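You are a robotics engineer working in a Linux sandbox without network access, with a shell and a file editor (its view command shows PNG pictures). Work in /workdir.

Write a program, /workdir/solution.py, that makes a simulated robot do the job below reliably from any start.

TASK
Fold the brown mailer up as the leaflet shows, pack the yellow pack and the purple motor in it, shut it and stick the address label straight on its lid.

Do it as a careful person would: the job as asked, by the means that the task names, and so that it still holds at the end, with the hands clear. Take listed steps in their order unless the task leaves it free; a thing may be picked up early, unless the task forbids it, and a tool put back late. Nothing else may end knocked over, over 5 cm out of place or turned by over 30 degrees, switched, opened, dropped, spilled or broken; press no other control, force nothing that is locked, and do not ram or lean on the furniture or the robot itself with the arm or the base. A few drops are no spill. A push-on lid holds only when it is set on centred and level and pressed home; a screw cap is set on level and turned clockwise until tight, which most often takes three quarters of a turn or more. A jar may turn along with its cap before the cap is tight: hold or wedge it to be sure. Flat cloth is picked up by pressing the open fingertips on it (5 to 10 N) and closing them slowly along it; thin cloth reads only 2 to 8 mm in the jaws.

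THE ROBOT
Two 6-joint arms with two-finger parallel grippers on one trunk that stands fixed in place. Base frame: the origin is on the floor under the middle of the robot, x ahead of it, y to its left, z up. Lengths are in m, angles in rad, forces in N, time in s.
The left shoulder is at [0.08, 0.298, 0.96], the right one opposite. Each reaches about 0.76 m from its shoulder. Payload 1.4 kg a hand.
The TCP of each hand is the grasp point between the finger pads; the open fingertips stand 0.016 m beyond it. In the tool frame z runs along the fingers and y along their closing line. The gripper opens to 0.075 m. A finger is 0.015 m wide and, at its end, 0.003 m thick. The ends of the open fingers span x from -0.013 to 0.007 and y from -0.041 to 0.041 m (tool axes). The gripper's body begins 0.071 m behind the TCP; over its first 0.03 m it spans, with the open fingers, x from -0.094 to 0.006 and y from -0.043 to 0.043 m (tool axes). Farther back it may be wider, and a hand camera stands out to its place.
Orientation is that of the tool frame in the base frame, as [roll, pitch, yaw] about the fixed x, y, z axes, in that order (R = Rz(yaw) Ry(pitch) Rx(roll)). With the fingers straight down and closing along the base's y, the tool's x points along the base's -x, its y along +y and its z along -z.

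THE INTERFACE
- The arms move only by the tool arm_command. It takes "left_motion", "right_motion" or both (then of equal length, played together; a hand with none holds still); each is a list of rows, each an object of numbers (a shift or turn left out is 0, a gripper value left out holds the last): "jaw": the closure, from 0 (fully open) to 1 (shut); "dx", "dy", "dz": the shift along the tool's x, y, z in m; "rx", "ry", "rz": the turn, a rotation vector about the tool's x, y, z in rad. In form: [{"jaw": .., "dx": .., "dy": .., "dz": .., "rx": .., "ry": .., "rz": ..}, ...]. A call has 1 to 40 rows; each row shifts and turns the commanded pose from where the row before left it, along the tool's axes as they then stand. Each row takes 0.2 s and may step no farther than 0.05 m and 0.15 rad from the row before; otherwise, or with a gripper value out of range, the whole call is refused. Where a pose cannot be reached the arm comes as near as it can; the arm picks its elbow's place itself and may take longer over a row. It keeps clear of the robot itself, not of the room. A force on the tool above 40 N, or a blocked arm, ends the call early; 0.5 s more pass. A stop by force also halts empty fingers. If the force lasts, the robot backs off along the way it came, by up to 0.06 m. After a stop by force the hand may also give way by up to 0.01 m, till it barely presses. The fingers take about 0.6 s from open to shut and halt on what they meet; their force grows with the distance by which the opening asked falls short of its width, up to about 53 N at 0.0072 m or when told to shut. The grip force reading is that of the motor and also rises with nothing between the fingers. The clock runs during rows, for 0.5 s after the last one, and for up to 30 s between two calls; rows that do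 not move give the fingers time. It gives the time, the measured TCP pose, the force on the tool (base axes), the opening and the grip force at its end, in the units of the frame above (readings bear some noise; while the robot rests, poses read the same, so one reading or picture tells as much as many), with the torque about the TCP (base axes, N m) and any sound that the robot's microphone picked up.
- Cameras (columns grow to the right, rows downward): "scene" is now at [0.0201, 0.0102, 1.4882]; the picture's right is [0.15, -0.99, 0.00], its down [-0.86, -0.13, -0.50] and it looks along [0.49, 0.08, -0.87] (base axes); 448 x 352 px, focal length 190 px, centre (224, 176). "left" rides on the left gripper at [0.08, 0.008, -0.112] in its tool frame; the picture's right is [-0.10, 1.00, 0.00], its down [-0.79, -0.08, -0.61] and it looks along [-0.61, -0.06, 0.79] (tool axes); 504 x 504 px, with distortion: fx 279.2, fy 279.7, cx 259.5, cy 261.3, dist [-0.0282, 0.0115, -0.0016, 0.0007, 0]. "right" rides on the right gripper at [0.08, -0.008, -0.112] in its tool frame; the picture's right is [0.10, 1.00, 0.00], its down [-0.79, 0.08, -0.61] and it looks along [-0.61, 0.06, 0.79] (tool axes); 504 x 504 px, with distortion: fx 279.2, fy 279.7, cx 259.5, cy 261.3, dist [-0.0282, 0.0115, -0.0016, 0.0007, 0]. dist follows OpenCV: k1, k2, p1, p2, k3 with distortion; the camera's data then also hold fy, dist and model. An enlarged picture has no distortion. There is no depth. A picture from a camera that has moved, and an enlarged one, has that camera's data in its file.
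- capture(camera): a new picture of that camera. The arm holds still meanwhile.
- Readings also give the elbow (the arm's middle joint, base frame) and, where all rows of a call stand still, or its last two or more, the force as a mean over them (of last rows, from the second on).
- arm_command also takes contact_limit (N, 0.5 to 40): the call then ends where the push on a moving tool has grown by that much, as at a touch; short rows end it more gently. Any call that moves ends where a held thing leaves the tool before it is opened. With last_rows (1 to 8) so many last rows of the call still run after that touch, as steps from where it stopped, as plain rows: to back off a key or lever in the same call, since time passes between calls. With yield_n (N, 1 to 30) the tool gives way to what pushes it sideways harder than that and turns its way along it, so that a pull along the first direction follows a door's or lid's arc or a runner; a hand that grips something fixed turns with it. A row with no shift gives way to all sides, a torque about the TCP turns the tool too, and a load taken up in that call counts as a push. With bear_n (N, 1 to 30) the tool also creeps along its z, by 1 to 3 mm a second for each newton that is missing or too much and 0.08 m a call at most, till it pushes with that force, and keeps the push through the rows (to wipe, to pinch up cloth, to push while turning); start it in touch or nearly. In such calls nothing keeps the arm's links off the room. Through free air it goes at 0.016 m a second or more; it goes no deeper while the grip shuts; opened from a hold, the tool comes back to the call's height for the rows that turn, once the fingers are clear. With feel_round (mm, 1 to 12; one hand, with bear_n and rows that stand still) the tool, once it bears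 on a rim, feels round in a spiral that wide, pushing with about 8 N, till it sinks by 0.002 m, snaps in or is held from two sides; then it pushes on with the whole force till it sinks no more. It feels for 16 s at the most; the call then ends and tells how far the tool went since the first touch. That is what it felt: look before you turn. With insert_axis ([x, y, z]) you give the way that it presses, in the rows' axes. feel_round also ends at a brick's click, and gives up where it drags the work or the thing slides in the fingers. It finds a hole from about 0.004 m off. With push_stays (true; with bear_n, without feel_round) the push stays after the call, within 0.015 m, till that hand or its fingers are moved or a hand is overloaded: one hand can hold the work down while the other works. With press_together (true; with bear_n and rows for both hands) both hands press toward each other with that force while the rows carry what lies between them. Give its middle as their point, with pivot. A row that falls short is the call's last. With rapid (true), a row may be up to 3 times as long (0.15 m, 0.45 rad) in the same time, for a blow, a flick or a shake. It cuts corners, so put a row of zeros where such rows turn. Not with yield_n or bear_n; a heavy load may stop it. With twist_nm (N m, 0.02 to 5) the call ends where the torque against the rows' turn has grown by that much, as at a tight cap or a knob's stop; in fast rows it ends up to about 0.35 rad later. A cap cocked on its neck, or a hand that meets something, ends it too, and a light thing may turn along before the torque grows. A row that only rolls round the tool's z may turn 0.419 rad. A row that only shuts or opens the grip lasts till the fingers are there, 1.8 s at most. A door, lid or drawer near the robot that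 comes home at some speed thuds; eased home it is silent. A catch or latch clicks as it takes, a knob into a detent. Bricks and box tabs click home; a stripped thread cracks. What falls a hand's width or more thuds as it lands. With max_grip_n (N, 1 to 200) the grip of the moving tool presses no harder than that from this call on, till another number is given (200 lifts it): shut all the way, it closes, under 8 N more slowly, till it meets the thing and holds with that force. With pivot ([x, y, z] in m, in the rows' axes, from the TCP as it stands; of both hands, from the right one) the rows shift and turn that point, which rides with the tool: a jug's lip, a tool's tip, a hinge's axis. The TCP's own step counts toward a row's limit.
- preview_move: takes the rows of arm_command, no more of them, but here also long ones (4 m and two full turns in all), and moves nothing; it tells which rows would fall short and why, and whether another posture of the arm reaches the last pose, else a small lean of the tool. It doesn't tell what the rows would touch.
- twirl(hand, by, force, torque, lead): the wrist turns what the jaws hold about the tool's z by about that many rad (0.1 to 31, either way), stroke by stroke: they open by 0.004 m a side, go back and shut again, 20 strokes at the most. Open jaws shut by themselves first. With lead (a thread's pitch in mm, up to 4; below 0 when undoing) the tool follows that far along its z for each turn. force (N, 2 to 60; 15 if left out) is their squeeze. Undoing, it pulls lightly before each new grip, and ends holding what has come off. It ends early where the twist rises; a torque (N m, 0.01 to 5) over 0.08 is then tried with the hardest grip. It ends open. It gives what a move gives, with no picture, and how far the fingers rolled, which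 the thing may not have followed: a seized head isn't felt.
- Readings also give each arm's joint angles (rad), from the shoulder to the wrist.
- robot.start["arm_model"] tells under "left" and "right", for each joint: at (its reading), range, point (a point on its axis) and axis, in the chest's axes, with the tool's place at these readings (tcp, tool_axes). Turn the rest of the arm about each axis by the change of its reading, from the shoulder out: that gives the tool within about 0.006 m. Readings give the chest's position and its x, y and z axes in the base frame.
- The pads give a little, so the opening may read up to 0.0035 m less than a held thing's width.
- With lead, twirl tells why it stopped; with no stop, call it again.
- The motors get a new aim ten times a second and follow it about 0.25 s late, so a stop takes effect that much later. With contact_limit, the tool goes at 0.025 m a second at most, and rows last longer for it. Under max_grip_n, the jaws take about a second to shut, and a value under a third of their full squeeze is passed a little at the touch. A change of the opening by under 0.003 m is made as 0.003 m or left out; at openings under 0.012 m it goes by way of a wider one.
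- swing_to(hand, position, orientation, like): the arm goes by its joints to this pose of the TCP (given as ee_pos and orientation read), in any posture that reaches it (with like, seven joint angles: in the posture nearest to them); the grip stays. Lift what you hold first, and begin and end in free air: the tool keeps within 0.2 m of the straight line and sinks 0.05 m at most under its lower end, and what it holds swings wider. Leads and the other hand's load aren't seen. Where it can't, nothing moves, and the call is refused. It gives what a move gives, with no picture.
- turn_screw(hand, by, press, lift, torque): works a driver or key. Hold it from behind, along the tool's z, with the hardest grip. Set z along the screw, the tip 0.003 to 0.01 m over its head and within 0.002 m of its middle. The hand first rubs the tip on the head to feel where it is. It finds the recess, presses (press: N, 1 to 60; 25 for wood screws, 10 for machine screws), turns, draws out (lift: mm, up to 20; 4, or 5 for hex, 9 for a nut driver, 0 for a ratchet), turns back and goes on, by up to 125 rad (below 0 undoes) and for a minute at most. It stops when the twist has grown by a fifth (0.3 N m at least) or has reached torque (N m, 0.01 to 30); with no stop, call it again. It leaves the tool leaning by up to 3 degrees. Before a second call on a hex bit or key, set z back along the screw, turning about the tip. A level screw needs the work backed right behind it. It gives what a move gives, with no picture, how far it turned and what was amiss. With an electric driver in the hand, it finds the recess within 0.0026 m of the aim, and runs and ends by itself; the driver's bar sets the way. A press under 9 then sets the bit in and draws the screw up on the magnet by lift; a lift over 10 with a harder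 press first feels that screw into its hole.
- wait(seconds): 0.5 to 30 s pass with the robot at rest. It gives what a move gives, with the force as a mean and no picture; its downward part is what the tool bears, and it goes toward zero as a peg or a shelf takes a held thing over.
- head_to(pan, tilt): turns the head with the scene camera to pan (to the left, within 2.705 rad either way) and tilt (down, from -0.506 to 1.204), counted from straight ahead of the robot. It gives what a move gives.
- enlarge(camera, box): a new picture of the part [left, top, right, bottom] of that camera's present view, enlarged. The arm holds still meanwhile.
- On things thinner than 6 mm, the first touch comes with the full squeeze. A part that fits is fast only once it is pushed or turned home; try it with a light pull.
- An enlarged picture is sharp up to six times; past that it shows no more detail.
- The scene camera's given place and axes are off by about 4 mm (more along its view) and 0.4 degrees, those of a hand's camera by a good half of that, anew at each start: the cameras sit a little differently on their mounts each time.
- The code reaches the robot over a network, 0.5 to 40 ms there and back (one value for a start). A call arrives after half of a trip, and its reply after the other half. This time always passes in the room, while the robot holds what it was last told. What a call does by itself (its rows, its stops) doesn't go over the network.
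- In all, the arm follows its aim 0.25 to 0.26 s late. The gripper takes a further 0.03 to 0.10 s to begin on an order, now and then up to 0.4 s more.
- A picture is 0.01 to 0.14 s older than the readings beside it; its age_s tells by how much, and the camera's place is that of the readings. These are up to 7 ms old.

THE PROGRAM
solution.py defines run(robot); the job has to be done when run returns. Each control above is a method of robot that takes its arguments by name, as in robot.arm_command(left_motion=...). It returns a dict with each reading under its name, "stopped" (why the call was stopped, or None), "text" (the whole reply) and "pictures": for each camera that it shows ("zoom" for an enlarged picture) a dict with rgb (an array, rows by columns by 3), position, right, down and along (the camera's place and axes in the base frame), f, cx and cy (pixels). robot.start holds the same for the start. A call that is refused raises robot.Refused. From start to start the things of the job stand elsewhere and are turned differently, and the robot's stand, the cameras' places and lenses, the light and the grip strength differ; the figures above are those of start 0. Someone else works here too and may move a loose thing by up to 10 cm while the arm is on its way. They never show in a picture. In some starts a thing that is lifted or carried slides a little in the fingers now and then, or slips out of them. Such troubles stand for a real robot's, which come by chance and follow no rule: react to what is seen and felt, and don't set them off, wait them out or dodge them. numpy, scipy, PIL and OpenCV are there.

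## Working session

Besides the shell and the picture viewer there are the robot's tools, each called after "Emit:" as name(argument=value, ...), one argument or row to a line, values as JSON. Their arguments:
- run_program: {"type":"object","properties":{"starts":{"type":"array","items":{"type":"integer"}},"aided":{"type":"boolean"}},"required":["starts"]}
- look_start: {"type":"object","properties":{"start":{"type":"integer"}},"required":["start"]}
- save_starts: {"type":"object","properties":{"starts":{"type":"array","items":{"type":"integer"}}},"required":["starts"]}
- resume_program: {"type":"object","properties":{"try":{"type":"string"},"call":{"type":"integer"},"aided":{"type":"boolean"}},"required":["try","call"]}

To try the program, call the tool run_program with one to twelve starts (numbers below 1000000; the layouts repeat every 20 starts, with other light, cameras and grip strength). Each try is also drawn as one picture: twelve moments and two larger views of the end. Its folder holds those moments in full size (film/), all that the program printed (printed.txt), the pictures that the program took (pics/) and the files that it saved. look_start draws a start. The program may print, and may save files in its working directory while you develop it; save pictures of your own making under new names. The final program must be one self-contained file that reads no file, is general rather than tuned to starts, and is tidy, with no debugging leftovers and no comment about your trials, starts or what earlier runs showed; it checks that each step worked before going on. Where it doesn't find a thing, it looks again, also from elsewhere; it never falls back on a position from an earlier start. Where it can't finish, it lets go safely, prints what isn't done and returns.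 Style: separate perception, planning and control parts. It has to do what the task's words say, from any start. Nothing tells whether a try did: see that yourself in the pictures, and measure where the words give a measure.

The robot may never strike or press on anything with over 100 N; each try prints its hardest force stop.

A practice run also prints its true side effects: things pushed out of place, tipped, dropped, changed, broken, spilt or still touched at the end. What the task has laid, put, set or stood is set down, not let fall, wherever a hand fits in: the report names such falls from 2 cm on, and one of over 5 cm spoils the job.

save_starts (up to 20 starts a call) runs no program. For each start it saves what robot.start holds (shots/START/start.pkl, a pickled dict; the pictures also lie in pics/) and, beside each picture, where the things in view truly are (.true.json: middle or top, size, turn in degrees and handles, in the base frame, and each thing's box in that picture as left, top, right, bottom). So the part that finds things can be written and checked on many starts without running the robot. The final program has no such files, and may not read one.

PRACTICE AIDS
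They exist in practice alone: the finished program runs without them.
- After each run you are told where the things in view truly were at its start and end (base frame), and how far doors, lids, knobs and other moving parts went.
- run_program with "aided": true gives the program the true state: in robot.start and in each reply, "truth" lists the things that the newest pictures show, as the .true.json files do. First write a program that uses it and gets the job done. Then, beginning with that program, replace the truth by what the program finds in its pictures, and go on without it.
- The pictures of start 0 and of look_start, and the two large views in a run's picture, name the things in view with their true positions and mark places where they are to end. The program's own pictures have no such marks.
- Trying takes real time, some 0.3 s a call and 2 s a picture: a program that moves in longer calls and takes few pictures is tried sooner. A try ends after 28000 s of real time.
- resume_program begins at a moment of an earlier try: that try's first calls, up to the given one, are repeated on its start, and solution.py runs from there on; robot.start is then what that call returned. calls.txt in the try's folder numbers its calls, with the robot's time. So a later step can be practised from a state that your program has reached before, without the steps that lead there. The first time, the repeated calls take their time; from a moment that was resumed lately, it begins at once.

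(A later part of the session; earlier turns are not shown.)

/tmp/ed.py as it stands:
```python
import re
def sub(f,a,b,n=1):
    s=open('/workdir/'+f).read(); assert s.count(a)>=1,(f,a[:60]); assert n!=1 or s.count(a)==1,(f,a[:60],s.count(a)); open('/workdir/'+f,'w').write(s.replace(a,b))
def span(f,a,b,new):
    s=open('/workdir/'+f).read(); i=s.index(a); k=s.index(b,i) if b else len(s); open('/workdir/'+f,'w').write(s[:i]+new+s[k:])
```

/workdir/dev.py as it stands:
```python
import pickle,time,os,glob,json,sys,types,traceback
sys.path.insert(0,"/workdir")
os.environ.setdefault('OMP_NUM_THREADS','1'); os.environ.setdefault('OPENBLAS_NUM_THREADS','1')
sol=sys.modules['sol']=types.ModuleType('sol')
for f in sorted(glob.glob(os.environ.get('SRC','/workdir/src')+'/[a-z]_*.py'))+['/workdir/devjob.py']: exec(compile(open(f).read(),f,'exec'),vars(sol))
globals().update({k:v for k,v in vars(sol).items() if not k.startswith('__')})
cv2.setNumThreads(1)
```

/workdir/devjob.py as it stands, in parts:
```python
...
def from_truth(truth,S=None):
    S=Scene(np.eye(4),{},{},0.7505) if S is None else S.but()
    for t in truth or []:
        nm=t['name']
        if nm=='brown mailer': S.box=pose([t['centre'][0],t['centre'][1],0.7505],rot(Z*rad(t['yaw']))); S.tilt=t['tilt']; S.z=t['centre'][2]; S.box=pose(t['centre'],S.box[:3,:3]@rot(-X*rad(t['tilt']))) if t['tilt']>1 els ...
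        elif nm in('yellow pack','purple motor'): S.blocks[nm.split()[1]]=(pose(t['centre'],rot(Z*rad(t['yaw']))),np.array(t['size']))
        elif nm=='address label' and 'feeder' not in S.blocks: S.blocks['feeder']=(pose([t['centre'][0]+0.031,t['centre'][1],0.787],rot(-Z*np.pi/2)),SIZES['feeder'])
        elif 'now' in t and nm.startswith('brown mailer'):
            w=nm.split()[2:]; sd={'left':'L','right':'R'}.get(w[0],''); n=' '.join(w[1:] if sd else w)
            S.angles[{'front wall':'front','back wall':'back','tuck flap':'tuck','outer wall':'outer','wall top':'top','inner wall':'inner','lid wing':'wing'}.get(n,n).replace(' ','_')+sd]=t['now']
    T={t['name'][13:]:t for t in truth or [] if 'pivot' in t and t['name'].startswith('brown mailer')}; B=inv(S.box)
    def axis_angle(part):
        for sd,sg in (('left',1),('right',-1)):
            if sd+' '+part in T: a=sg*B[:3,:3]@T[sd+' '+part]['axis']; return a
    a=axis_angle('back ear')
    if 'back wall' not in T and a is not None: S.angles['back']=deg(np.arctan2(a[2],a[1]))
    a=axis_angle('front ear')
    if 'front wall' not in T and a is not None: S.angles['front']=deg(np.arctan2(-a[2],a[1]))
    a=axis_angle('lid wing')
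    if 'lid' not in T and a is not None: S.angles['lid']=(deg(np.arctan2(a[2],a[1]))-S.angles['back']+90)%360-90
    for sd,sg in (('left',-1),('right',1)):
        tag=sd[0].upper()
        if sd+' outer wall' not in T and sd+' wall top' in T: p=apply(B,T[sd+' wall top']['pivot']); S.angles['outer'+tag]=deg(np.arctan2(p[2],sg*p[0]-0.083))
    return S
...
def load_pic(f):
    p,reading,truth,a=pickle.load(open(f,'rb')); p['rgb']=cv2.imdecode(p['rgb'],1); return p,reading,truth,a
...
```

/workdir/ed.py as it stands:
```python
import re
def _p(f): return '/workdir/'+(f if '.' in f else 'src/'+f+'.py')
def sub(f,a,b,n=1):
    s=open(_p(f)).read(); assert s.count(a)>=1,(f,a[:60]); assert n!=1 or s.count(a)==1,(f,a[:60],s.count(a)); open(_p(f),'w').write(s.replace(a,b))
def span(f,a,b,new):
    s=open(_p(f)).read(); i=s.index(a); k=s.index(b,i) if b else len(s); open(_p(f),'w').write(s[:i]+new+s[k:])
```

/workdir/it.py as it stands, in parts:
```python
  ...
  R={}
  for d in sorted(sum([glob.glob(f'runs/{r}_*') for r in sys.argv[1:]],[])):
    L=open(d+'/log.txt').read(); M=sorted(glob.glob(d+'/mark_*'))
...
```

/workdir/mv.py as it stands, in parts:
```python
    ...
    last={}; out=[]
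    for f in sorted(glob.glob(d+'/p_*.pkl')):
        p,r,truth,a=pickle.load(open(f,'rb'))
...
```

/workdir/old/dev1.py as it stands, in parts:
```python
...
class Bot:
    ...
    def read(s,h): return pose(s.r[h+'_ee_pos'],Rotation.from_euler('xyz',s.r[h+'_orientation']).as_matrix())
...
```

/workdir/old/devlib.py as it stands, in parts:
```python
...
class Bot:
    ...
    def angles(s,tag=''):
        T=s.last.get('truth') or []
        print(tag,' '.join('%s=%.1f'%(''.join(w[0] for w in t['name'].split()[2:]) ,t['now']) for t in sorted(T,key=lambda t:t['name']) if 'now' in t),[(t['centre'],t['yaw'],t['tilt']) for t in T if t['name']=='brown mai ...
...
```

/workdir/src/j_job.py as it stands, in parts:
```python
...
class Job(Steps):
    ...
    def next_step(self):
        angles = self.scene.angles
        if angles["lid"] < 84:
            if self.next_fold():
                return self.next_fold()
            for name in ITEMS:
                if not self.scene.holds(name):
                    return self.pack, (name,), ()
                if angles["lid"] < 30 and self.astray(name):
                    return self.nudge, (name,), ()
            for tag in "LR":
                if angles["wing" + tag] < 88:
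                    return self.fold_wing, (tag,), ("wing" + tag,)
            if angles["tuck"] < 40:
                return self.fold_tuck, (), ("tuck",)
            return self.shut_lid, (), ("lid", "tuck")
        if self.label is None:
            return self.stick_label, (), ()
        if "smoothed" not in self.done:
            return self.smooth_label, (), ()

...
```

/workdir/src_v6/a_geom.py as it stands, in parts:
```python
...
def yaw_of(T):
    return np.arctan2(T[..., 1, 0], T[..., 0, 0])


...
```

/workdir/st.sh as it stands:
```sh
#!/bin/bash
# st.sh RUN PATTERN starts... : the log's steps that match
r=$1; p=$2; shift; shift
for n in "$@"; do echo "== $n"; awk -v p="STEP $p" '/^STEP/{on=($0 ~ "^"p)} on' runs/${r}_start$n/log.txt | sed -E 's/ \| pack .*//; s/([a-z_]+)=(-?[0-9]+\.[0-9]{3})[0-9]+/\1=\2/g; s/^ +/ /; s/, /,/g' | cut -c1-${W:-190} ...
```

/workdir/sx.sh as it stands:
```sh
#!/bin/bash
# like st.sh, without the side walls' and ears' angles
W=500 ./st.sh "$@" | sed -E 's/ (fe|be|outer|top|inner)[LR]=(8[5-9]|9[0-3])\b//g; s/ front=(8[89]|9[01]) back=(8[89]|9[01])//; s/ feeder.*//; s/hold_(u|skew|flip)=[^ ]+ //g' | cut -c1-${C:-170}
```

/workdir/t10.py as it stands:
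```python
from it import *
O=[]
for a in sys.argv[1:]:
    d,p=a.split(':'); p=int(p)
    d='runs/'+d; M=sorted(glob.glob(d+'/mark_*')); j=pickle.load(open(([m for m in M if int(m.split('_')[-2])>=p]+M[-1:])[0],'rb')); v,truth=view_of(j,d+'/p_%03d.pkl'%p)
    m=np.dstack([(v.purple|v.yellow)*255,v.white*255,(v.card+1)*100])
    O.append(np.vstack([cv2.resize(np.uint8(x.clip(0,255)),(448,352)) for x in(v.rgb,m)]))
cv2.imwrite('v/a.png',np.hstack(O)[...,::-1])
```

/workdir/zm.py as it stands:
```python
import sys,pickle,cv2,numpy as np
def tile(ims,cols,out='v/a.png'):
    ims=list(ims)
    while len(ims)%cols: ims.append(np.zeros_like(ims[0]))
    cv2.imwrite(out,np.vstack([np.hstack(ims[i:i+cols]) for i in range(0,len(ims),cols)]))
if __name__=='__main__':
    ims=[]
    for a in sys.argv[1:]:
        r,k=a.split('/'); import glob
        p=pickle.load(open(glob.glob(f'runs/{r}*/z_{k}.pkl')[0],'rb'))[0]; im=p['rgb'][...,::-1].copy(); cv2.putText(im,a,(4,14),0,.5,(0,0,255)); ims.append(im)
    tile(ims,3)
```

```bash
cd /workdir && python - <<'E'
from ed import *
sub('j_job','if angles["wing" + tag] < 88:','if angles["wing" + tag] < 88 - 7 * self.attempts["fold_wing", (tag,)]:')
E
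C=200 ./sx.sh 085 'pack pack' 30019 | head -40;  C=200 ./sx.sh 085 '(stick|smooth)' 20910 8198 | head -70; for n in 8198 20607 30026 30040 30019 30043 21213 20910 30016; do echo $n $(grep -h "plan stick" runs/085_start$n/log.txt | tail -1 | cut -c28-110) $(grep -h "  label" runs/085_start$n/log.txt | tail -1); done
```

```text
== 30019
STEP pack pack try 0 call 315 t=813
 plan move the mailer left u=0.028 skew=-0.002 flip=0.031 room 19 cost 2 3s 
 1 c318 l o36 e[0,1,3] F[1,-1,1] | 510 55 -90.0
 2 c320 l o2 e[0,1,3] F[0,2,-1] | 509 55 -90.0
 7 c321 l o2 e[1,2,3] F[1,0,5] | 472 24 -90.0
 9 c322 l o36 e[2,1,-2] F[1,-1,-1] | 472 24 -90.0
 TROUBLE Postponed 
 look p328 472 23 -89.9 feL=94 feR=95 beR=84 
STEP pack pack try 0 call 329 t=837
 close p330 pack 478 213 51 (1 -3 -1) motor 345 279 150 (1 -2 -0)
 plan move the pack left quarter=3.57 tilt=29.6 lean=20.7 turn=0 about=-0.53 room -5 cost 86 2s 
 close p335 pack 478 213 51 (1 -3 -1) motor 345 279 150 (1 -2 -0)
 plan move the pack left quarter=2.32 tilt=-0.012 lean=0.000 turn=0.022 about=-0.356 room 19 cost 0 2s 
 1 c338 l o68 e[1,1,1] F[0,0,0] | 472 24 -90.0
 confirm 0.11 p339
 2 c341 l o68 e[0,0,-1] F[1,0,0] | 472 24 -90.0
 3 c343 l o39 e[-1,1,-2] F[1,0,0] | 472 24 -90.0
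 4 c344 l o39 e[-4,0,-8] F[1,0,0] | 472 24 -90.0
 6 c347 l o39 e[0,0,0] F[3,0,0] | 472 24 -90.0
 7 c348 l o39 e[1,0,-1] F[2,0,2] | 472 24 -90.0
 8 c349 l o46 e[-1,0,0] F[-1,0,0] | 472 24 -90.0
 9 c350 l o46 e[-4,-1,-5] F[-2,0,-1] | 472 24 -90.0
 10 c351 l o46 e[-3,0,-5] F[0,1,0] | 472 24 -90.0
 look p353 472 23 -89.8 feL=94 feR=95 beR=84 
STEP pack pack try 1 call 354 t=869
 close p355 pack 458 284 0 (1 -4 -0) motor 345 279 150 (1 -2 -0)
 plan move the pack left quarter=3.99 tilt=34 lean=0.000 turn=0 about=-1 room 6 cost 14 2s 
 1 c358 l o68 e[-2,1,1] F[-3,0,1] | 472 24 -90.0
 confirm 0.16 p359
 2 c361 l o68 e[0,0,0] F[-1,0,1] | 472 24 -90.0
 3 c363 l o39 e[3,1,1] F[-1,0,0] | 472 24 -90.0
 4 c364 l o39 e[0,1,-4] F[0,0,-1] | 472 24 -90.0
 6 c366 l o39 e[-1,3,1] F[1,0,0] | 472 24 -90.0
 7 c368 l o39 e[1,3,2] F[-1,0,0] | 472 24 -90.0
 8 c372 l o39 e[2,-1,1] F[0,1,-1] | 472 24 -90.0
 9 c373 l o39 e[-1,1,1] F[0,0,1] | 472 24 -90.0
 10 c374 l o46 e[2,-1,1] F[1,1,0] | 472 24 -90.0
 12 c375 l o49 e[1,0,-4] F[0,0,-1] | 472 24 -90.0
 13 c376 l o49 e[0,0,-4] F[0,-1,-1] | 472 24 -90.0
== 20910
STEP stick_label try 0 call 598 t=1336
 close p599 packIN 34 14 95 (9 2 1) motorIN -23 8 -88 (4 0 1)
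 plan stick the label on right u=-0.000 slant=45.5 skew=-20.6 flip=-0.341 last_slant=31.2 hold_heading=-5.61 hold_tilt=43.8 room 12 cost 20 2s 
 1 c602 r o30 e[0,1,2] F[-1,0,0] l o20 e[2,-2,-1] F[0,1,0] | 520 -40 -95.0 lid=92 tuck=88 wingR=102
 confirm 0.02 p603
 2 c605 r o30 e[0,0,0] F[-1,0,0] l o20 e[2,-2,-1] F[1,1,0] | 520 -40 -95.0 lid=92 tuck=88 wingL=96 wingR=102
 4 c607 r o1 e[0,-1,0] F[1,1,-1] l o20 e[2,-2,-1] F[1,0,0] | 520 -40 -95.0 lid=92 tuck=88 wingL=96 wingR=102
 6 c608 r o1 e[-2,-1,-3] F[-1,0,-1] l o20 e[2,-2,-1] F[1,2,0] | 520 -40 -95.0 lid=92 tuck=88 wingR=102
 8 c610 r o1 e[-1,1,2] F[0,-2,1] l o20 e[2,-2,-1] F[0,1,0] | 520 -40 -95.0 lid=92 tuck=88 wingL=96 wingR=102
 9 c613 r o1 e[0,0,0] F[1,0,0] l o20 e[2,-2,-1] F[0,0,1] | 520 -40 -95.0 lid=92 tuck=88 wingL=96 wingR=102
 10 c614 r o1 e[2,0,0] F[1,0,0] l o20 e[2,-2,-1] F[1,0,0] | 520 -40 -95.0 lid=92 tuck=88 wingL=96 wingR=102
 12 c616 r o1 e[2,0,1] F[0,0,1] l o20 e[-1,-3,3] F[0,1,1] | 520 -40 -95.0 lid=92 tuck=88 wingL=96 wingR=102
 13 c617 r o2 e[2,0,0] F[0,0,0] l o20 e[-2,-1,-1] F[2,-1,9] | 519 -40 -95.0 lid=92 tuck=88 wingL=96 wingR=102
 14 c618 r o14 e[0,-1,-5] F[0,-1,0] l o20 e[-2,-1,-1] F[1,0,7] | 519 -40 -95.0 lid=92 tuck=88 wingL=96 wingR=102
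 15 c619 r o14 e[1,-2,-6] F[1,2,-1] l o20 e[-2,-1,-1] F[1,-1,8] | 519 -40 -95.0 lid=92 tuck=88 wingL=96 wingR=102
 17 c620 r o14 e[0,-1,-5] F[1,-1,0] l o20 e[-1,-1,-7] F[-1,0,-1] | 519 -40 -95.0 lid=92 tuck=88 wingL=96 wingR=102
 look p622 519 -33 -94.5 front=87(!89) back=91 lid=94 tuck=90 feL=98 wingL=97 feR=84 beR=84 wingR=98 ERR [1. 3. 0.] | packIN 34 14 95 (9 2 1) motorIN -23 8 -88 (4 1 1)
 label [10.  8. 62.] -176.2
STEP smooth_label try 0 call 623 t=1376
 plan press the label on right tilt=15.7 flip=-0.838 room 18 cost 3 1s 
 1 c626 r o37 e[0,1,5] F[0,1,1] | 519 -40 -95.0 lid=92 tuck=88 wingL=96 wingR=102
 2 c628 r o36 e[-3,-1,-3] F[2,0,12] | 519 -40 -95.0 lid=92 tuck=88 wingL=96 wingR=102
 6 c629 r o37 e[1,0,4] F[1,1,1] | 519 -40 -95.0 lid=92 tuck=88 wingL=96 wingR=102
 7 c631 r o36 e[-2,-1,-3] F[1,1,12] | 519 -40 -95.0 lid=92 tuck=88 wingL=96 wingR=102
 11 c632 r o37 e[0,1,2] F[-1,-1,0] | 519 -40 -95.0 lid=92 tuck=88 wingL=96 wingR=102
 12 c634 r o36 e[-3,-2,-3] F[1,0,11] | 519 -40 -95.0 lid=92 tuck=88 wingL=96 wingR=102
 16 c635 r o37 e[0,0,4] F[-1,-1,1] | 519 -40 -95.0 lid=92 tuck=88 wingL=96 wingR=102
 17 c637 r o36 e[-5,-3,-4] F[1,-1,11] | 519 -40 -95.0 lid=92 tuck=88 wingL=96 wingR=102
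 21 c638 r o37 e[1,1,4] F[0,0,0] | 519 -40 -95.0 lid=92 tuck=88 wingL=96 wingR=102
 22 c640 r o36 e[-3,-2,-5] F[1,-1,10] | 519 -40 -95.0 lid=92 tuck=88 wingL=96 wingR=102
 24 c641 r o37 e[-2,-1,-3] F[1,0,-2] | 519 -40 -95.0 lid=92 tuck=88 wingL=96 wingR=102
 look p643 519 -33 -94.6 front=87(!89) back=91 lid=94 tuck=90 feL=98 wingL=97 feR=84 beR=84 wingR=98 ERR [1. 3. 0.] | packIN 34 14 95 (9 2 1) motorIN -23 8 -88 (4 1 1)
 label [11.  7. 62.] -175.4
DONE ('smooth_label',()) t=1410 cpu=474
== 8198
STEP stick_label try 0 call 499 t=1143
 close p500 packIN 36 3 -92 (2 2 -1) motorIN -26 8 -86 (4 2 1)
 plan stick the label on right u=0.000 slant=46.9 skew=-16.9 flip=-0.955 last_slant=27.2 hold_heading=-13.2 hold_tilt=48 room 14 cost 18 3s 
 1 c503 r o30 e[-1,0,0] F[-1,1,1] l o20 e[-2,-2,-3] F[0,0,0] | 493 -15 -98.0 lid=92 tuck=88 wingR=98
 confirm 0.01 p504
 2 c505 r o30 e[0,0,0] F[0,0,0] l o20 e[-2,-2,-3] F[0,0,-1] | 493 -15 -98.0 lid=92 tuck=88 wingR=98
 4 c507 r o1 e[0,-1,0] F[1,0,0] l o20 e[-2,-2,-3] F[2,0,0] | 493 -15 -98.0 lid=92 tuck=88 wingR=98
 6 c508 r o1 e[1,0,-2] F[0,0,0] l o20 e[-2,-2,-3] F[0,0,-1] | 493 -15 -98.0 lid=92 tuck=88 wingR=98
 8 c510 r o1 e[0,2,3] F[0,1,1] l o20 e[-2,-2,-3] F[1,0,0] | 493 -15 -98.0 lid=93 tuck=88 wingL=96 wingR=98
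 9 c514 r o1 e[0,0,0] F[0,2,0] l o20 e[-2,-2,-3] F[0,-1,-1] | 493 -15 -98.0 lid=93 tuck=88 wingL=96 wingR=98
 10 c515 r o1 e[1,-1,1] F[0,0,0] l o20 e[-2,-2,-3] F[1,1,-1] | 493 -15 -98.0 lid=93 tuck=88 wingL=96 wingR=98
 12 c517 r o1 e[1,-1,1] F[-1,0,2] l o20 e[1,-3,3] F[-5,2,0] | 493 -15 -98.0 lid=92 tuck=88 wingL=96 wingR=98
 13 c518 r o1 e[1,-1,1] F[0,0,0] l o20 e[0,1,-2] F[2,-2,8] | 493 -15 -98.0 lid=92 tuck=88 wingL=96 wingR=98
 14 c519 r o14 e[0,-2,-4] F[0,1,-1] l o20 e[0,1,-2] F[0,-1,7] | 493 -15 -98.0 lid=92 tuck=88 wingL=96 wingR=98
 15 c520 r o14 e[0,-2,-4] F[-1,0,0] l o20 e[0,1,-2] F[0,0,7] | 493 -15 -98.0 lid=92 tuck=88 wingL=96 wingR=98
 17 c521 r o14 e[0,-1,0] F[-1,-1,1] l o20 e[0,0,-3] F[-3,0,-2] | 493 -15 -98.0 lid=92 tuck=88 wingL=96 wingR=98
 look p523 495 -11 -98.1 lid=94 tuck=90 feL=97 wingL=97 feR=96 wingR=100 ERR [ 1.  3. -0.] | packIN 36 3 -92 (3 3 -1) motorIN -26 8 -86 (4 3 1)
STEP stick_label try 1 call 524 t=1182
 close p525 packIN 36 3 -92 (3 3 -1) motorIN -26 8 -86 (4 3 1)
 plan stick the label on right u=0.001 slant=47.1 skew=-17.2 flip=-0.973 last_slant=27.3 hold_heading=-13.9 hold_tilt=47.7 room 15 cost 18 3s 
 1 c528 r o30 e[-2,1,-1] F[-1,1,-1] l o20 e[2,0,0] F[0,0,0] | 493 -15 -98.0 lid=92 tuck=88 wingR=98
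 confirm 0.02 p529
 2 c533 r o30 e[-1,0,-1] F[0,0,0] l o20 e[2,0,0] F[1,1,0] | 493 -15 -98.0 lid=92 tuck=88 wingR=98
 4 c535 r o0 e[-1,-1,1] F[-1,0,0] l o20 e[2,0,0] F[0,1,-1] | 493 -15 -98.0 lid=92 tuck=88 wingR=98
 6 c536 r o0 e[0,0,-3] F[0,0,-1] l o20 e[2,0,0] F[0,0,0] | 493 -15 -98.0 lid=92 tuck=88 wingR=98
 8 c538 r o0 e[0,2,2] F[-1,-1,0] l o20 e[2,0,0] F[0,1,0] | 493 -15 -98.0 lid=94 tuck=88 wingL=96 wingR=98
 9 c541 r o0 e[0,0,0] F[0,1,1] l o20 e[2,0,0] F[0,0,0] | 493 -15 -98.0 lid=94 tuck=88 wingL=96 wingR=98
 10 c542 r o0 e[2,-1,0] F[1,-1,0] l o20 e[2,0,0] F[1,1,0] | 493 -15 -98.0 lid=93 tuck=88 wingL=96 wingR=98
 12 c544 r o0 e[2,-1,0] F[-1,-1,1] l o20 e[2,-1,3] F[1,-1,2] | 493 -15 -98.0 lid=92 tuck=88 wingL=96 wingR=98
 13 c545 r o0 e[2,-1,0] F[1,0,0] l o20 e[2,0,-1] F[-2,0,7] | 493 -15 -98.0 lid=91 tuck=88 wingL=96 wingR=98
 14 c546 r o14 e[1,-2,-5] F[0,1,0] l o20 e[2,1,-2] F[-1,0,7] | 493 -15 -98.0 lid=92 tuck=88 wingL=96 wingR=98
 15 c547 r o14 e[1,-2,-4] F[0,1,0] l o20 e[2,1,-2] F[-2,-1,8] | 493 -15 -98.0 lid=92 tuck=88 wingL=96 wingR=98
 17 c548 r o14 e[2,-1,1] F[0,0,1] l o20 e[0,1,-6] F[1,0,-1] | 493 -15 -98.0 lid=92 tuck=88 wingL=96 wingR=98
 look p550 495 -11 -97.9 lid=94 tuck=90 feL=97 wingL=97 feR=96 wingR=100 ERR [ 1.  3. -0.] | packIN 36 3 -92 (2 3 -1) motorIN -26 8 -86 (5 3 1)
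8198 ight u=0.0012 slant=47.1 skew=-17.2 flip=-0.973 last_slant=27.3 hold_heading=-13.9 label [13. 8. 62.] -179.5
20607 ight u=0.00257 slant=25.2 skew=-19.8 flip=-0.671 last_slant=28.9 hold_heading=-13.2 label [10. 2. 63.] -178.3
30026 ight u=5.64e-05 slant=45 skew=-13.4 flip=-0.26 last_slant=26.3 hold_heading=-1.66 h label [11. 6. 63.] -179.7
30040 ight u=1.6e-05 slant=52.6 skew=-17.8 flip=-0.361 last_slant=41.4 hold_heading=-38.4 label [11. 5. 63.] -179.9
30019 ight u=0.0039 slant=28.3 skew=20.1 flip=1 last_slant=23.2 hold_heading=12.3 hold_ti label [17. 6. 62.] 179.3
30043 ight u=-2.02e-06 slant=40.8 skew=23.1 flip=1 last_slant=33.8 hold_heading=-24.5 hol label [10. 3. 66.] 179.7
21213 ight u=4.65e-05 slant=32.9 skew=-6.44 flip=-0.538 last_slant=31.5 hold_heading=-18. label [ 9. 0. 66.] 179.8
20910 ight u=-0.000396 slant=45.5 skew=-20.6 flip=-0.341 last_slant=31.2 hold_heading=-5. label [11. 7. 62.] -175.4
30016 ight u=-0.000107 slant=19.7 skew=-5.16 flip=-0.63 last_slant=27.2 hold_heading=-31. label [12. 5. 63.] -179.2
```

```bash
cd /workdir && cat pv.py; ls runs/085_start20910/p_6* runs/085_start8198/p_5[0-4]*; python t10.py 085_start20910:611 085_start8198:511 085_start8198:539 085_start8198:504
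```

```text
"""pv.py RUN_start n1 n2 ... : montage of saved pictures"""
import sys,pickle,cv2,numpy as np
from zm import tile
ims=[]
for n in sys.argv[2:]:
    p=pickle.load(open(f'runs/{sys.argv[1]}/p_{int(n):03d}.pkl','rb'))[0]; im=cv2.imdecode(p['rgb'],1)[...,::-1].copy(); im=cv2.resize(im,(448,352)); cv2.putText(im,n,(4,14),0,.5,(0,0,255)); ims.append(im)
tile(ims,min(3,len(ims)))
runs/085_start20910/p_601.pkl
runs/085_start20910/p_603.pkl
runs/085_start20910/p_611.pkl
runs/085_start20910/p_622.pkl
runs/085_start20910/p_623.pkl
runs/085_start20910/p_625.pkl
runs/085_start20910/p_643.pkl
runs/085_start20910/p_644.pkl
runs/085_start8198/p_500.pkl
runs/085_start8198/p_502.pkl
runs/085_start8198/p_504.pkl
runs/085_start8198/p_511.pkl
runs/085_start8198/p_523.pkl
runs/085_start8198/p_524.pkl
runs/085_start8198/p_525.pkl
runs/085_start8198/p_527.pkl
runs/085_start8198/p_529.pkl
runs/085_start8198/p_539.pkl
```

View /workdir/v/a.png

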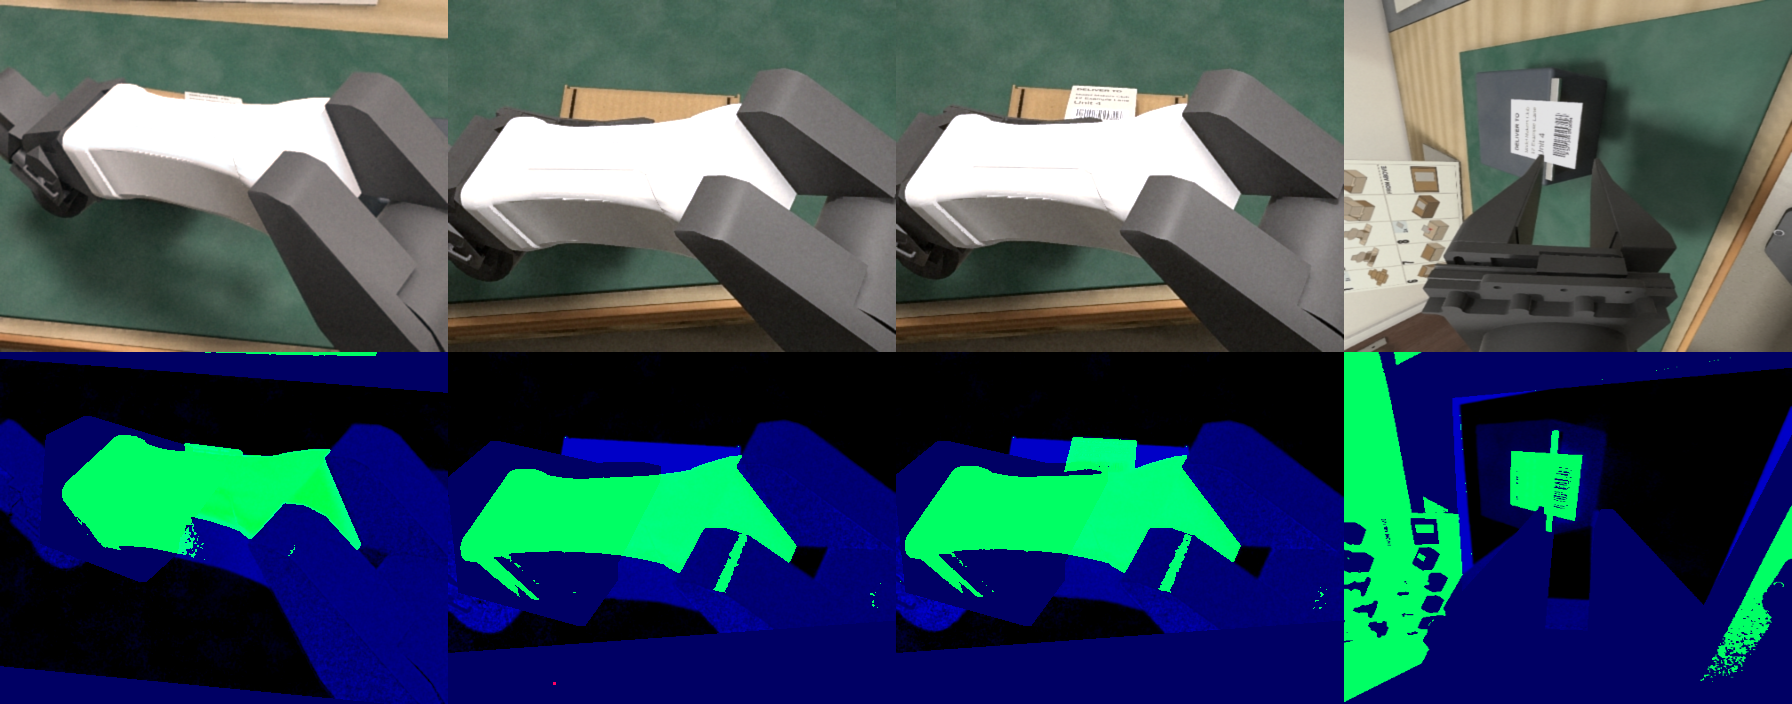

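```bash
cd /workdir && cat > t12.py <<'E'
from it import *
for d in sorted(sum([glob.glob(f'runs/{r}_*') for r in sys.argv[1:]],[])):
    L=open(d+'/log.txt').read(); m=re.findall(r'STEP stick_label try \d call (\d+)',L)
    if not m: continue
    c=int(m[-1]); o=[]
    M=[f for f in sorted(glob.glob(d+'/mark_*')) if int(f.split('_')[-2])>c]
    if not M: continue
    j=pickle.load(open(M[0],'rb'))
    for f in sorted(glob.glob(d+'/p_*.pkl')):
        n=int(f.split('_')[-1][:-4])
        if n<c: continue
        p,r,truth,a=load_pic(f)
        l=[t for t in truth or [] if t['name']=='address label']; b=[t for t in truth or [] if t['name']=='brown mailer']
        if b: by=b[0]['yaw']
        if l:
            s='%d/%d'%(l[0]['yaw'],l[0]['tilt'])
            if not o or o[-1]!=s: o.append(s)
    pl=re.findall(r'plan stick.*right (.*) hold_h',L)[-1]
    print(d[5:],'est feeder %.1f box %.1f (true %d)'%(deg(yaw_of(j.scene.blocks['feeder'][0])),deg(yaw_of(j.scene.box)),by),o,re.sub(r'u=\S+ |[a-z_]+=','',pl),re.findall(r'  label .*\] (.*)',L)[-1:])
E
python t12.py 079 080 081 082 083 084 085 2>&1 | cut -c1-190 | head -50
```

```text
079_start21 est feeder -90.0 box -83.3 (true -84) ['-90/0', '-84/3'] 16.5 19.8 0.815 28.4 ['179.6']
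079_start23 est feeder -90.0 box -85.8 (true -86) ['-90/0', '-87/3'] 28.6 27.4 0.834 39 ['178.4']
079_start26 est feeder -90.0 box -96.6 (true -97) ['-90/0', '-96/3'] 43.3 -15.9 -1 27.5 ['-179.6']
079_start28 est feeder -90.0 box -83.0 (true -83) ['-89/0', '-83/1', '-83/3'] 47.6 -19.4 -1 28 ['-179.6']
079_start29 est feeder -90.0 box -90.2 (true -90) ['-89/0', '-90/3'] 33.5 -15.1 -0.966 27.9 ['-179.9']
079_start31 est feeder -90.0 box -93.0 (true -93) ['-90/0', '-92/3'] 43.7 -17.2 -1 27.3 ['-179.4']
079_start33 est feeder -90.0 box -90.2 (true -90) ['-90/0', '-89/3'] 24.3 -11.3 -1 26.1 ['-178.6']
080_start3084 est feeder -90.8 box -95.4 (true -95) ['-90/0', '-95/31', '-96/2', '-96/3'] 37.4 -2.55 -0.946 24.8 ['-179.6']
080_start4112 est feeder -90.0 box -95.3 (true -96) ['-91/0', '-96/37', '-96/3'] 55 -22.5 -0.512 31.5 ['-179.7']
080_start5134 est feeder -90.0 box -98.2 (true -98) ['-90/0', '-98/31', '-98/2', '-98/3'] 45.6 -14 -0.965 25.4 ['-179.3']
080_start7176 est feeder -90.0 box -88.7 (true -89) ['-90/0', '-89/30', '-89/3'] 17.2 -4.84 -0.4 24.4 ['-179.5']
080_start9205 est feeder -90.0 box -74.7 (true -74) ['-90/0', '-74/38', '-74/2', '-74/3'] 44.6 -17.1 -0.684 32.6 ['179.6']
085_start20607 est feeder -90.0 box -94.9 (true -95) ['-90/0', '-94/34', '-93/3'] 25.2 -19.8 -0.671 28.9 ['-178.3']
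085_start20910 est feeder -90.0 box -94.5 (true -95) ['-90/0', '-91/37', '-91/3'] 45.5 -20.6 -0.341 31.2 ['-175.4']
085_start21213 est feeder -90.0 box -102.3 (true -102) ['-90/0', '-102/37', '-102/3'] 32.9 -6.44 -0.538 31.5 ['179.8']
085_start30016 est feeder -90.8 box -83.3 (true -83) ['-91/0', '-83/32', '-83/3'] 19.7 -5.16 -0.63 27.2 ['-179.2']
085_start30019 est feeder -90.0 box -96.8 (true -97) ['-89/0', '-97/28', '-97/3'] 28.3 20.1 1 23.2 ['179.3']
085_start30026 est feeder -90.8 box -85.3 (true -85) ['-90/0', '-83/32', '-84/3'] 45 -13.4 -0.26 26.3 ['-179.7']
085_start30040 est feeder -90.0 box -88.9 (true -89) ['-90/0', '-88/46', '-89/3'] 52.6 -17.8 -0.361 41.4 ['-179.9']
085_start30043 est feeder -90.8 box -84.6 (true -84) ['-90/0', '-85/38', '-85/3'] 40.8 23.1 1 33.8 ['179.7']
085_start8198 est feeder -90.0 box -97.9 (true -98) ['-89/0', '-97/33', '-98/3'] 47.1 -17.2 -0.973 27.3 ['-179.5']
```

```bash
cd /workdir && sed -n 352,475p src/i_steps.py; W=400 ./st.sh 085 '(roll_side L|seat_side L)' 20910 | sed -E 's/ (fe|be)[LR]=[0-9]+//g; s/ [lr] o[0-9]+ e\[[^]]*\] F\[[^]]*\] \|/ |/; s/hold_(u|skew|flip)=[^ ]+ //g; s/ (outer|top|inner)R=[0-9]+//g' | cut -c1-150 | head -90
```

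```text
        """Tips the mailer to get a finger under a side flap, stands the flap against the ears and rolls it over them:
        one finger bends the inner wall down while the other backs the outer wall, until the tab clicks home."""
        scene, side = self.scene.laid_flat(), 1 if tag == "R" else -1
        box, inward = scene.box, -side * scene.box[:3, 0]
        names = [part + tag for part in ("outer", "top", "inner")]
        rest, kink = scene.angles[names[0]], scene.angles[names[1]] + scene.angles[names[2]]
        first = max(rest, 24)
        flat = rest + kink / 2 < first
        tipping = box @ pose(0.016 * Z) @ turn_about(-side * 0.083 * X, -side * Y * rad(8)) @ inv(box)

        def script_of(hand, v, lean, first_lean, first_across, across, **hold):
            def bent(outer, over):
                return s.scene.but(box, **dict(zip(names, (outer, min(0.7 * over, 90), max(0.3 * over, over - 90)))))

            def pushed(outer, over, load=1.0):
                tilt, leant = between((first_across, first_lean), (across, lean), np.interp(outer + over - kink, [62, 102], [0, 1]))
                shut = sweeping(bent(outer, over).panel(names[2]), OUTLINES[names[2]], side * 0.199, v,
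                                box[:3, :3] @ leaning(-side * tilt, leant), load * np.interp(over, [kink, kink + 50], [1.2, 2.8]))
                return with_one_finger(shut, np.interp(outer + over - kink, [36, 67], [0.012, 0.07]), inward)

            def straddled(over, gap, tilt, lever):
                tip = apply(panel_pose(names[2], bent(90, over).angles), vec(side * (0.155 + lever), 0, -CARD / 2))
                opening = (0.0845 + gap - side * tip[0]) / cos(tilt)
                R = leaning(-side * tilt, lean)
                return way(box, vec(tip[0], v, tip[2]), R, opening, pad(R, opening, side * X), -(2 + sin(over)) * Z)

            def cupped(outer, load=1.0):
                tilt, leant = between((first_across + 4, first_lean), (across, lean), np.interp(outer, [50, 90], [0, 1]))
                R, wall = leaning(-side * tilt, leant), fold(names[0], outer)
                return way(box, apply(wall, vec(side * 0.131, v, -CARD / 2)), R, 0.07, pad(R, 0.07, -side * X), 2.5 * load * wall[:3, 2])

            def stand_up():
                under = pushed(first - 0.1 * kink, kink - 5 - 0.1 * kink, 0)
                if flat:
                    s.via(None, held)
                    s.add(under.moved(-0.04 * inward), Way(tipping @ held.T), s.scene.but(tipping @ box))
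                    s.add(under)
                    s.add(pushed(first, kink + 10), held.pushing(-2 * Z), bent(first, kink + 10), step=0.008, pause=0)
                else:
                    s.add(under)
                s.via(None, held.pushing(-12 * Z), pause=0)
                for outer in np.linspace(first, 91, 5)[1:]:
                    s.add(pushed(outer, kink + 12), None, bent(outer, kink + 12))
                for over in (45, 70, 88):
                    if over > kink + 12:
                        s.add(pushed(90, over), None, bent(90, over), step=0.012)

            def stand_up_again():
                s.add(cupped(rest - 10, 0))
                for outer in np.linspace(rest, 91, 4):
                    s.add(cupped(outer), None, s.scene.but(**{names[0]: outer}), step=0.008)

            def roll_over():
                for over, gap, tilt, lever in ((112, 0.004, 18, 0.036), (130, 0.004, 10, 0.041), (150, 0.003, 3, 0.046)):
                    s.add(straddled(over, gap, tilt, lever), None, bent(90, over), step=0.008)
                s.stages[-1].pause, s.stages[-1].check = 0, self.arrived(hand, 0.02, "the fingers did not get round the side wall")
                s.via(straddled(160, 0.002, 0, 0.049), pause=0)
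                s.via(straddled(168, 0.001, -2, 0.052), pause=0)

            s = Script(hand, scene, names + ["front_ear" + tag, "back_ear" + tag])
            home = straddled(180, 0.001, -3, 0.05)
            if self.rolled(tag):
                begin, phases = home.opened(0.034).backed(0.075), [lambda: s.add(home.opened(0.034).backed(0))]
            elif kink > 80:
                begin, phases = cupped(rest - 10).backed(0.05), [stand_up_again, roll_over]
            else:
                begin, phases = pushed(first - 0.1 * kink, kink - 5 - 0.1 * kink).moved(0.02 * Z - 0.04 * inward), [stand_up, roll_over]
            held, release = self.hold_front(s, begin, **hold)
            for phase in phases:
                phase()
            s.via(home.opened(0.014), pause=0)
            s.add(home.opened(0.009), None, bent(90, 180), step=0.004, pause=0, check=lambda: self.stroke_home(hand, tag, home, inward))
            clear = home.opened(0.03).moved(0.01 * inward)
            s.via(clear, pause=0, check=lambda: self.clicked(tag))
            s.add(clear.backed(0.095), pause=0)
            release(front=89, back=89)
            return s

        self.perform(self.plan("roll the side wall", script_of, lambda hand: dict(
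            v=(-0.025, 0.005), lean=(0, 45), first_lean=(0, 35), first_across=(45, 58), across=(25, 40), **self.HOLD_FRONT),
            lambda v, lean, **_: 0.1 * abs(v) + 1e-4 * lean, [HANDS[side > 0]]))

    def stroke_home(self, hand, tag, home, inward):
        """The inner finger pushes the inner wall out over its slot and strokes it down, until the tab clicks."""
        for side in "LR":
            self.done.discard("seated" + side)
            self.attempts["seat_side", (side,)] = 0
        top, low = home.opened(0.018), home.opened(0.018).moved(-0.006 * Z)
        for push in (6, 8, 10):
            self.hands.go(hand, top, top.pushing(-push * inward), low.pushing(-push * (inward + 0.6 * Z)), step=0.003)
            self.note("stroke")
            self.hands.go(hand, low.pushing(-4 * (inward + Z)))
            self.note("eased")
            if self.clicked(tag):
                return
            self.hands.go(hand, low.moved(0.002 * inward), top.moved(0.002 * inward))

    def clicked(self, tag):
        if "click" in self.hands.sounds:
            self.done.add(tag)
        return tag in self.done

    def seat_side(self, tag):
        """Presses on the top of a rolled side wall, which sends its tab right home."""
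        scene, side = self.scene.laid_flat(), 1 if tag == "R" else -1

        def script_of(hand, v, tilt, flip):
            R = aim(90, tilt, 90 + 90 * np.sign(flip))
            on = way(scene.box, vec(side * 0.079, v, 0.068), R)
            s = Script(hand, scene, [part + tag for part in ("outer", "top", "inner", "front_ear", "back_ear")])
            s.add(on.moved(0.03 * Z))
            s.add(on.moved(0.003 * Z), step=0.012, pause=0)
            s.via(on.pushing(-15 * Z), pause=0.5, check=self.arrived(hand, 0.012, "the fingers missed the side wall"))
            s.via(on)
            s.via(on.moved(0.04 * Z))
            return s

        self.perform(self.plan("seat the side wall", script_of, lambda hand: dict(v=(-0.02, 0.0), tilt=(0, 25), flip=(-1, 1)),
                               lambda v, tilt, **_: 0.1 * abs(v) + 1e-4 * tilt, [HANDS[side > 0]]))
        self.done.add("seated" + tag)
        self.clicked(tag)

    # ---- moving the mailer -----------------------------------------------------------
    def turn_blank(self):
== 20910
STEP roll_side L try 0 call 267 t=619
 plan roll the side wall left v=-0.025 lean=18.4 first_lean=35 first_across=45 across=28.4 room -41 cost 775 8s 
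 plan roll the side wall left v=-0.001 lean=30.6 first_lean=17.4 first_across=49.9 across=33.7 room 11 cost 10 17s ELSEWHERE 580 28 -96.9 fro
 plan move the mailer left u=0.028 skew=-0.000 flip=0.393 room 19 cost 5 2s 
 1 c270 | 580 99 -110.0 front=77 back=88
 2 c272 | 582 98 -110.0 front=75 back=88
 7 c273 | 584 27 -97.0 front=75 back=87
 9 c274 | 584 27 -97.0 front=75 back=87
 TROUBLE Postponed 
 look p280 583 32 -96.8 front=75 back=87 
STEP roll_side L try 0 call 281 t=666
 plan roll the side wall left v=-8.59e-05 lean=31.9 first_lean=19.2 first_across=54.4 across=30.7 room 11 cost 8 9s 
 1 c284 l o12 e[6,0,2] F[0,0,1] | 584 27 -97.0 front=75 back=87
 2 c286 l o12 e[6,0,2] F[1,0,0] | 586 26 -97.0 front=75 back=86
 3 c287 l o12 e[6,0,2] F[1,0,0] | 586 25 -97.0 front=88 back=86
 7 c288 l o12 e[0,-3,0] F[1,2,0] | 585 24 -97.0 front=88 back=86 outerL=20 topL=8 innerL=7
 8 c289 l o12 e[0,-3,-1] F[0,1,-1] | 585 24 -97.0 front=88 back=86 outerL=20 topL=9 innerL=8
 18 c290 l o36 e[1,-5,3] F[1,0,3] | 585 23 -97.0 front=88 back=86 outerL=89 topL=98 innerL=49
 19 c291 l o28 e[0,-3,0] F[0,0,1] | 585 23 -97.0 front=88 back=86 outerL=89 topL=98 innerL=61
 20 c292 l o21 e[-1,-4,3] F[-1,1,6] | 585 23 -97.0 front=88 back=86 outerL=90 topL=82 innerL=84
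 TEXT 293 arm_command ['stopped in row 1 (left hand): the held thing left the tool; the commanded pose is now the measured one']
 21 c294 l o13 e[1,-4,4] F[-1,1,5] | 586 24 -97.0 front=88 back=86 outerL=90 topL=69 innerL=106
 TEXT 295 arm_command ['stopped in row 1 (left hand): the held thing left the tool; the commanded pose is now the measured one']
 22 c296 l o9 e[1,-1,2] F[0,1,1] | 587 25 -97.0 front=87 back=86 outerL=90 topL=70 innerL=110
 stroke c297 l o19 e[-4,7,-2] F[1,-7,4] | 587 25 -97.0 front=87 back=86 outerL=90 topL=77 innerL=104
 eased c298 l o19 e[-5,6,-5] F[-2,0,4] | 587 25 -97.0 front=87 back=86 outerL=90 topL=77 innerL=103
 stroke c300 l o19 e[-6,8,-2] F[-1,-7,6] | 587 25 -97.0 front=87 back=86 outerL=90 topL=78 innerL=102
 eased c301 l o19 e[-5,6,-5] F[-1,-2,3] | 587 25 -97.0 front=87 back=86 outerL=90 topL=79 innerL=101
 stroke c303 l o19 e[-6,10,-4] F[2,-10,6] | 586 26 -97.0 front=87 back=86 outerL=90 topL=80 innerL=100
 eased c304 l o19 e[-6,7,-4] F[1,-3,2] | 586 27 -97.0 front=87 back=86 outerL=90 topL=80 innerL=100
 23 c306 l o30 e[-3,2,-3] F[-2,1,-1] | 586 27 -97.0 front=87 back=86 outerL=90 topL=80 innerL=99
 TEXT 307 arm_command ['heard: click']
 24 c307 l o30 e[-1,-1,-2] F[3,-1,0] | 586 26 -97.0 front=88 back=88 outerL=90 topL=80 innerL=99
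 28 c308 l o30 e[-1,0,-2] F[1,0,-1] | 586 26 -97.0 front=88 back=88 outerL=90 topL=80 innerL=99
 look p312 585 31 -96.8 front=87 back=88 outerL=89 topL=90 innerL=90 
STEP seat_side L try 0 call 313 t=726
 plan seat the side wall left v=0 tilt=4.78 flip=-0.148 room 17 cost 3 0s 
 1 c316 | 586 26 -97.0 front=88 back=88 outerL=90 topL=80 innerL=99
 2 c318 | 586 26 -97.0 front=88 back=88 outerL=90 topL=90 innerL=89
 4 c319 | 586 26 -97.0 front=88 back=89 outerL=90 topL=90 innerL=89
 look p321 585 31 -96.8 front=87 back=89 outerL=89 topL=90 innerL=90 
STEP seat_side L try 0 call 361 t=843
 plan seat the side wall left v=0 tilt=6.58 flip=-0.629 room 17 cost 5 0s 
 1 c364 | 479 184 -81.0 front=89 back=89 outerL=90 topL=90 innerL=89
 2 c366 | 479 184 -81.0 front=89 back=89 outerL=90 topL=91 innerL=88
 4 c367 | 479 184 -81.0 front=89 back=89 outerL=90 topL=91 innerL=88
 look p369 477 188 -80.7 front=87 back=90(!89) outerL=89 topL=89 innerL=89 
STEP roll_side L try 1 call 379 t=876
 plan roll the side wall left v=-4.96e-05 lean=30.6 first_lean=16.4 first_across=45.8 across=32.8 room 11 cost 11 3s 
 plan roll the side wall left v=-2.64e-05 lean=30.7 first_lean=7.88 first_across=48.4 across=32.8 room 11 cost 7 6s ELSEWHERE 472 18 -92.1 fro
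 plan move the mailer left u=0.028 skew=-0.018 flip=0.074 room 19 cost 5 2s 
 1 c382 | 479 184 -81.0 front=89 back=89 outerL=89 topL=91 innerL=88
 2 c384 | 479 184 -81.0 front=89 back=89 outerL=89 topL=91 innerL=88
 7 c385 | 473 16 -92.0 front=89 back=89 outerL=90 topL=91 innerL=88
 9 c386 | 473 15 -92.0 front=89 back=89 outerL=89 topL=91
 TROUBLE Postponed 
 look p392 473 21 -91.9 front=87 back=90 outerL=89 topL=89 innerL=89 
STEP roll_side L try 1 call 393 t=908
 plan roll the side wall left v=0.000 lean=30.8 first_lean=1.75 first_across=48.5 across=37.6 room 11 cost 7 3s 
 1 c396 l o34 e[1,-1,3] F[0,0,1] | 473 15 -92.0 front=89 back=89 outerL=90 topL=91 innerL=88
 2 c398 l o34 e[1,-1,3] F[0,1,0] | 472 15 -92.0 front=89 back=93 outerL=90 topL=91 innerL=88
 3 c399 l o34 e[1,-1,3] F[0,0,0] | 472 15 -92.0 front=89 back=91 outerL=90 topL=91 innerL=88
 5 c400 l o14 e[-5,1,-3] F[-1,0,1] | 472 15 -92.0 front=89 back=91 outerL=90 topL=91 innerL=89
 6 c401 l o9 e[-5,-1,-3] F[-3,4,3] | 472 15 -92.0 front=89 back=90 outerL=90 topL=90 innerL=91
 stroke c402 l o19 e[-5,5,-1] F[-1,-5,4] | 472 15 -92.0 front=89 back=90 outerL=90 topL=88 innerL=93
 eased c403 l o19 e[-5,4,-3] F[1,-4,0] | 472 15 -92.0 front=89 back=89 outerL=90 topL=88 innerL=93
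 stroke c405 l o19 e[-6,6,-3] F[-2,-6,5] | 472 15 -92.0 front=88 back=89 outerL=90 topL=87 innerL=94
 eased c406 l o19 e[-6,5,-5] F[-1,-2,2] | 472 15 -92.0 front=88 back=89 outerL=90 topL=87 innerL=94
 stroke c408 l o20 e[-7,7,-4] F[-1,-7,6] | 472 16 -92.0 front=88 back=89 outerL=90 topL=86 innerL=95
 eased c409 l o19 e[-7,6,-4] F[0,-4,2] | 472 16 -92.0 front=88 back=89 outerL=90 topL=86 innerL=95
 7 c411 l o30 e[-1,1,0] F[-1,0,1] | 472 16 -92.0 front=89 back=90 outerL=90 topL=85 innerL=95
 8 c412 l o30 e[-1,0,-2] F[1,0,-2] | 472 16 -92.0 front=90 back=93 outerL=90 topL=84 innerL=95
 12 c413 l o30 e[-2,0,-2] F[1,0,0] | 472 16 -92.0 front=90 back=89 outerL=90 topL=84 innerL=95
 look p415 472 21 -92.2 front=88 back=90 outerL=89 topL=90 innerL=90 
STEP seat_side L try 0 call 416 t=949
 plan seat the side wall left v=0 tilt=9.82 flip=0.289 room 17 cost 2 0s 
 1 c419 | 472 16 -92.0 front=90 back=90 outerL=90 topL=84 innerL=95
 2 c421 | 472 16 -92.0 front=90 back=90 outerL=90 topL=90 innerL=89
 4 c422 | 472 16 -92.0 front=90 back=90 outerL=90 topL=90 innerL=89
 look p424 472 21 -92.3 front=88 back=90 outerL=89 topL=90 innerL=90 
STEP roll_side L try 2 call 434 t=979
 plan roll the side wall left v=-6.88e-05 lean=30.9 first_lean=23.6 first_across=53.6 across=39.7 room 11 cost 7 2s 
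 plan roll the side wall left v=-5.79e-05 lean=30.9 first_lean=23.3 first_across=57.1 across=40 room 11 cost 7 5s ELSEWHERE 472 -3 -94.0 fro
 1 c437 l o34 e[1,2,3] F[0,0,0] | 472 16 -92.0 front=90 back=89 outerL=90 topL=90 innerL=89
 2 c439 l o34 e[1,2,3] F[1,0,0] | 473 16 -92.0 front=90 back=91 outerL=90 topL=90 innerL=89
 3 c440 l o34 e[1,2,3] F[0,0,0] | 473 14 -93.0 front=90 back=91 outerL=90 topL=90 innerL=89
 5 c441 l o14 e[-7,1,-4] F[0,0,1] | 473 14 -93.0 front=90 back=91 outerL=90 topL=90 innerL=89
 6 c442 l o10 e[-7,1,-5] F[1,-1,1] | 473 14 -93.0 front=90 back=91 outerL=90 topL=90 innerL=90
 stroke c443 l o18 e[-6,5,-2] F[-1,-5,2] | 473 14 -93.0 front=89 back=90 outerL=90 topL=89 innerL=92
```

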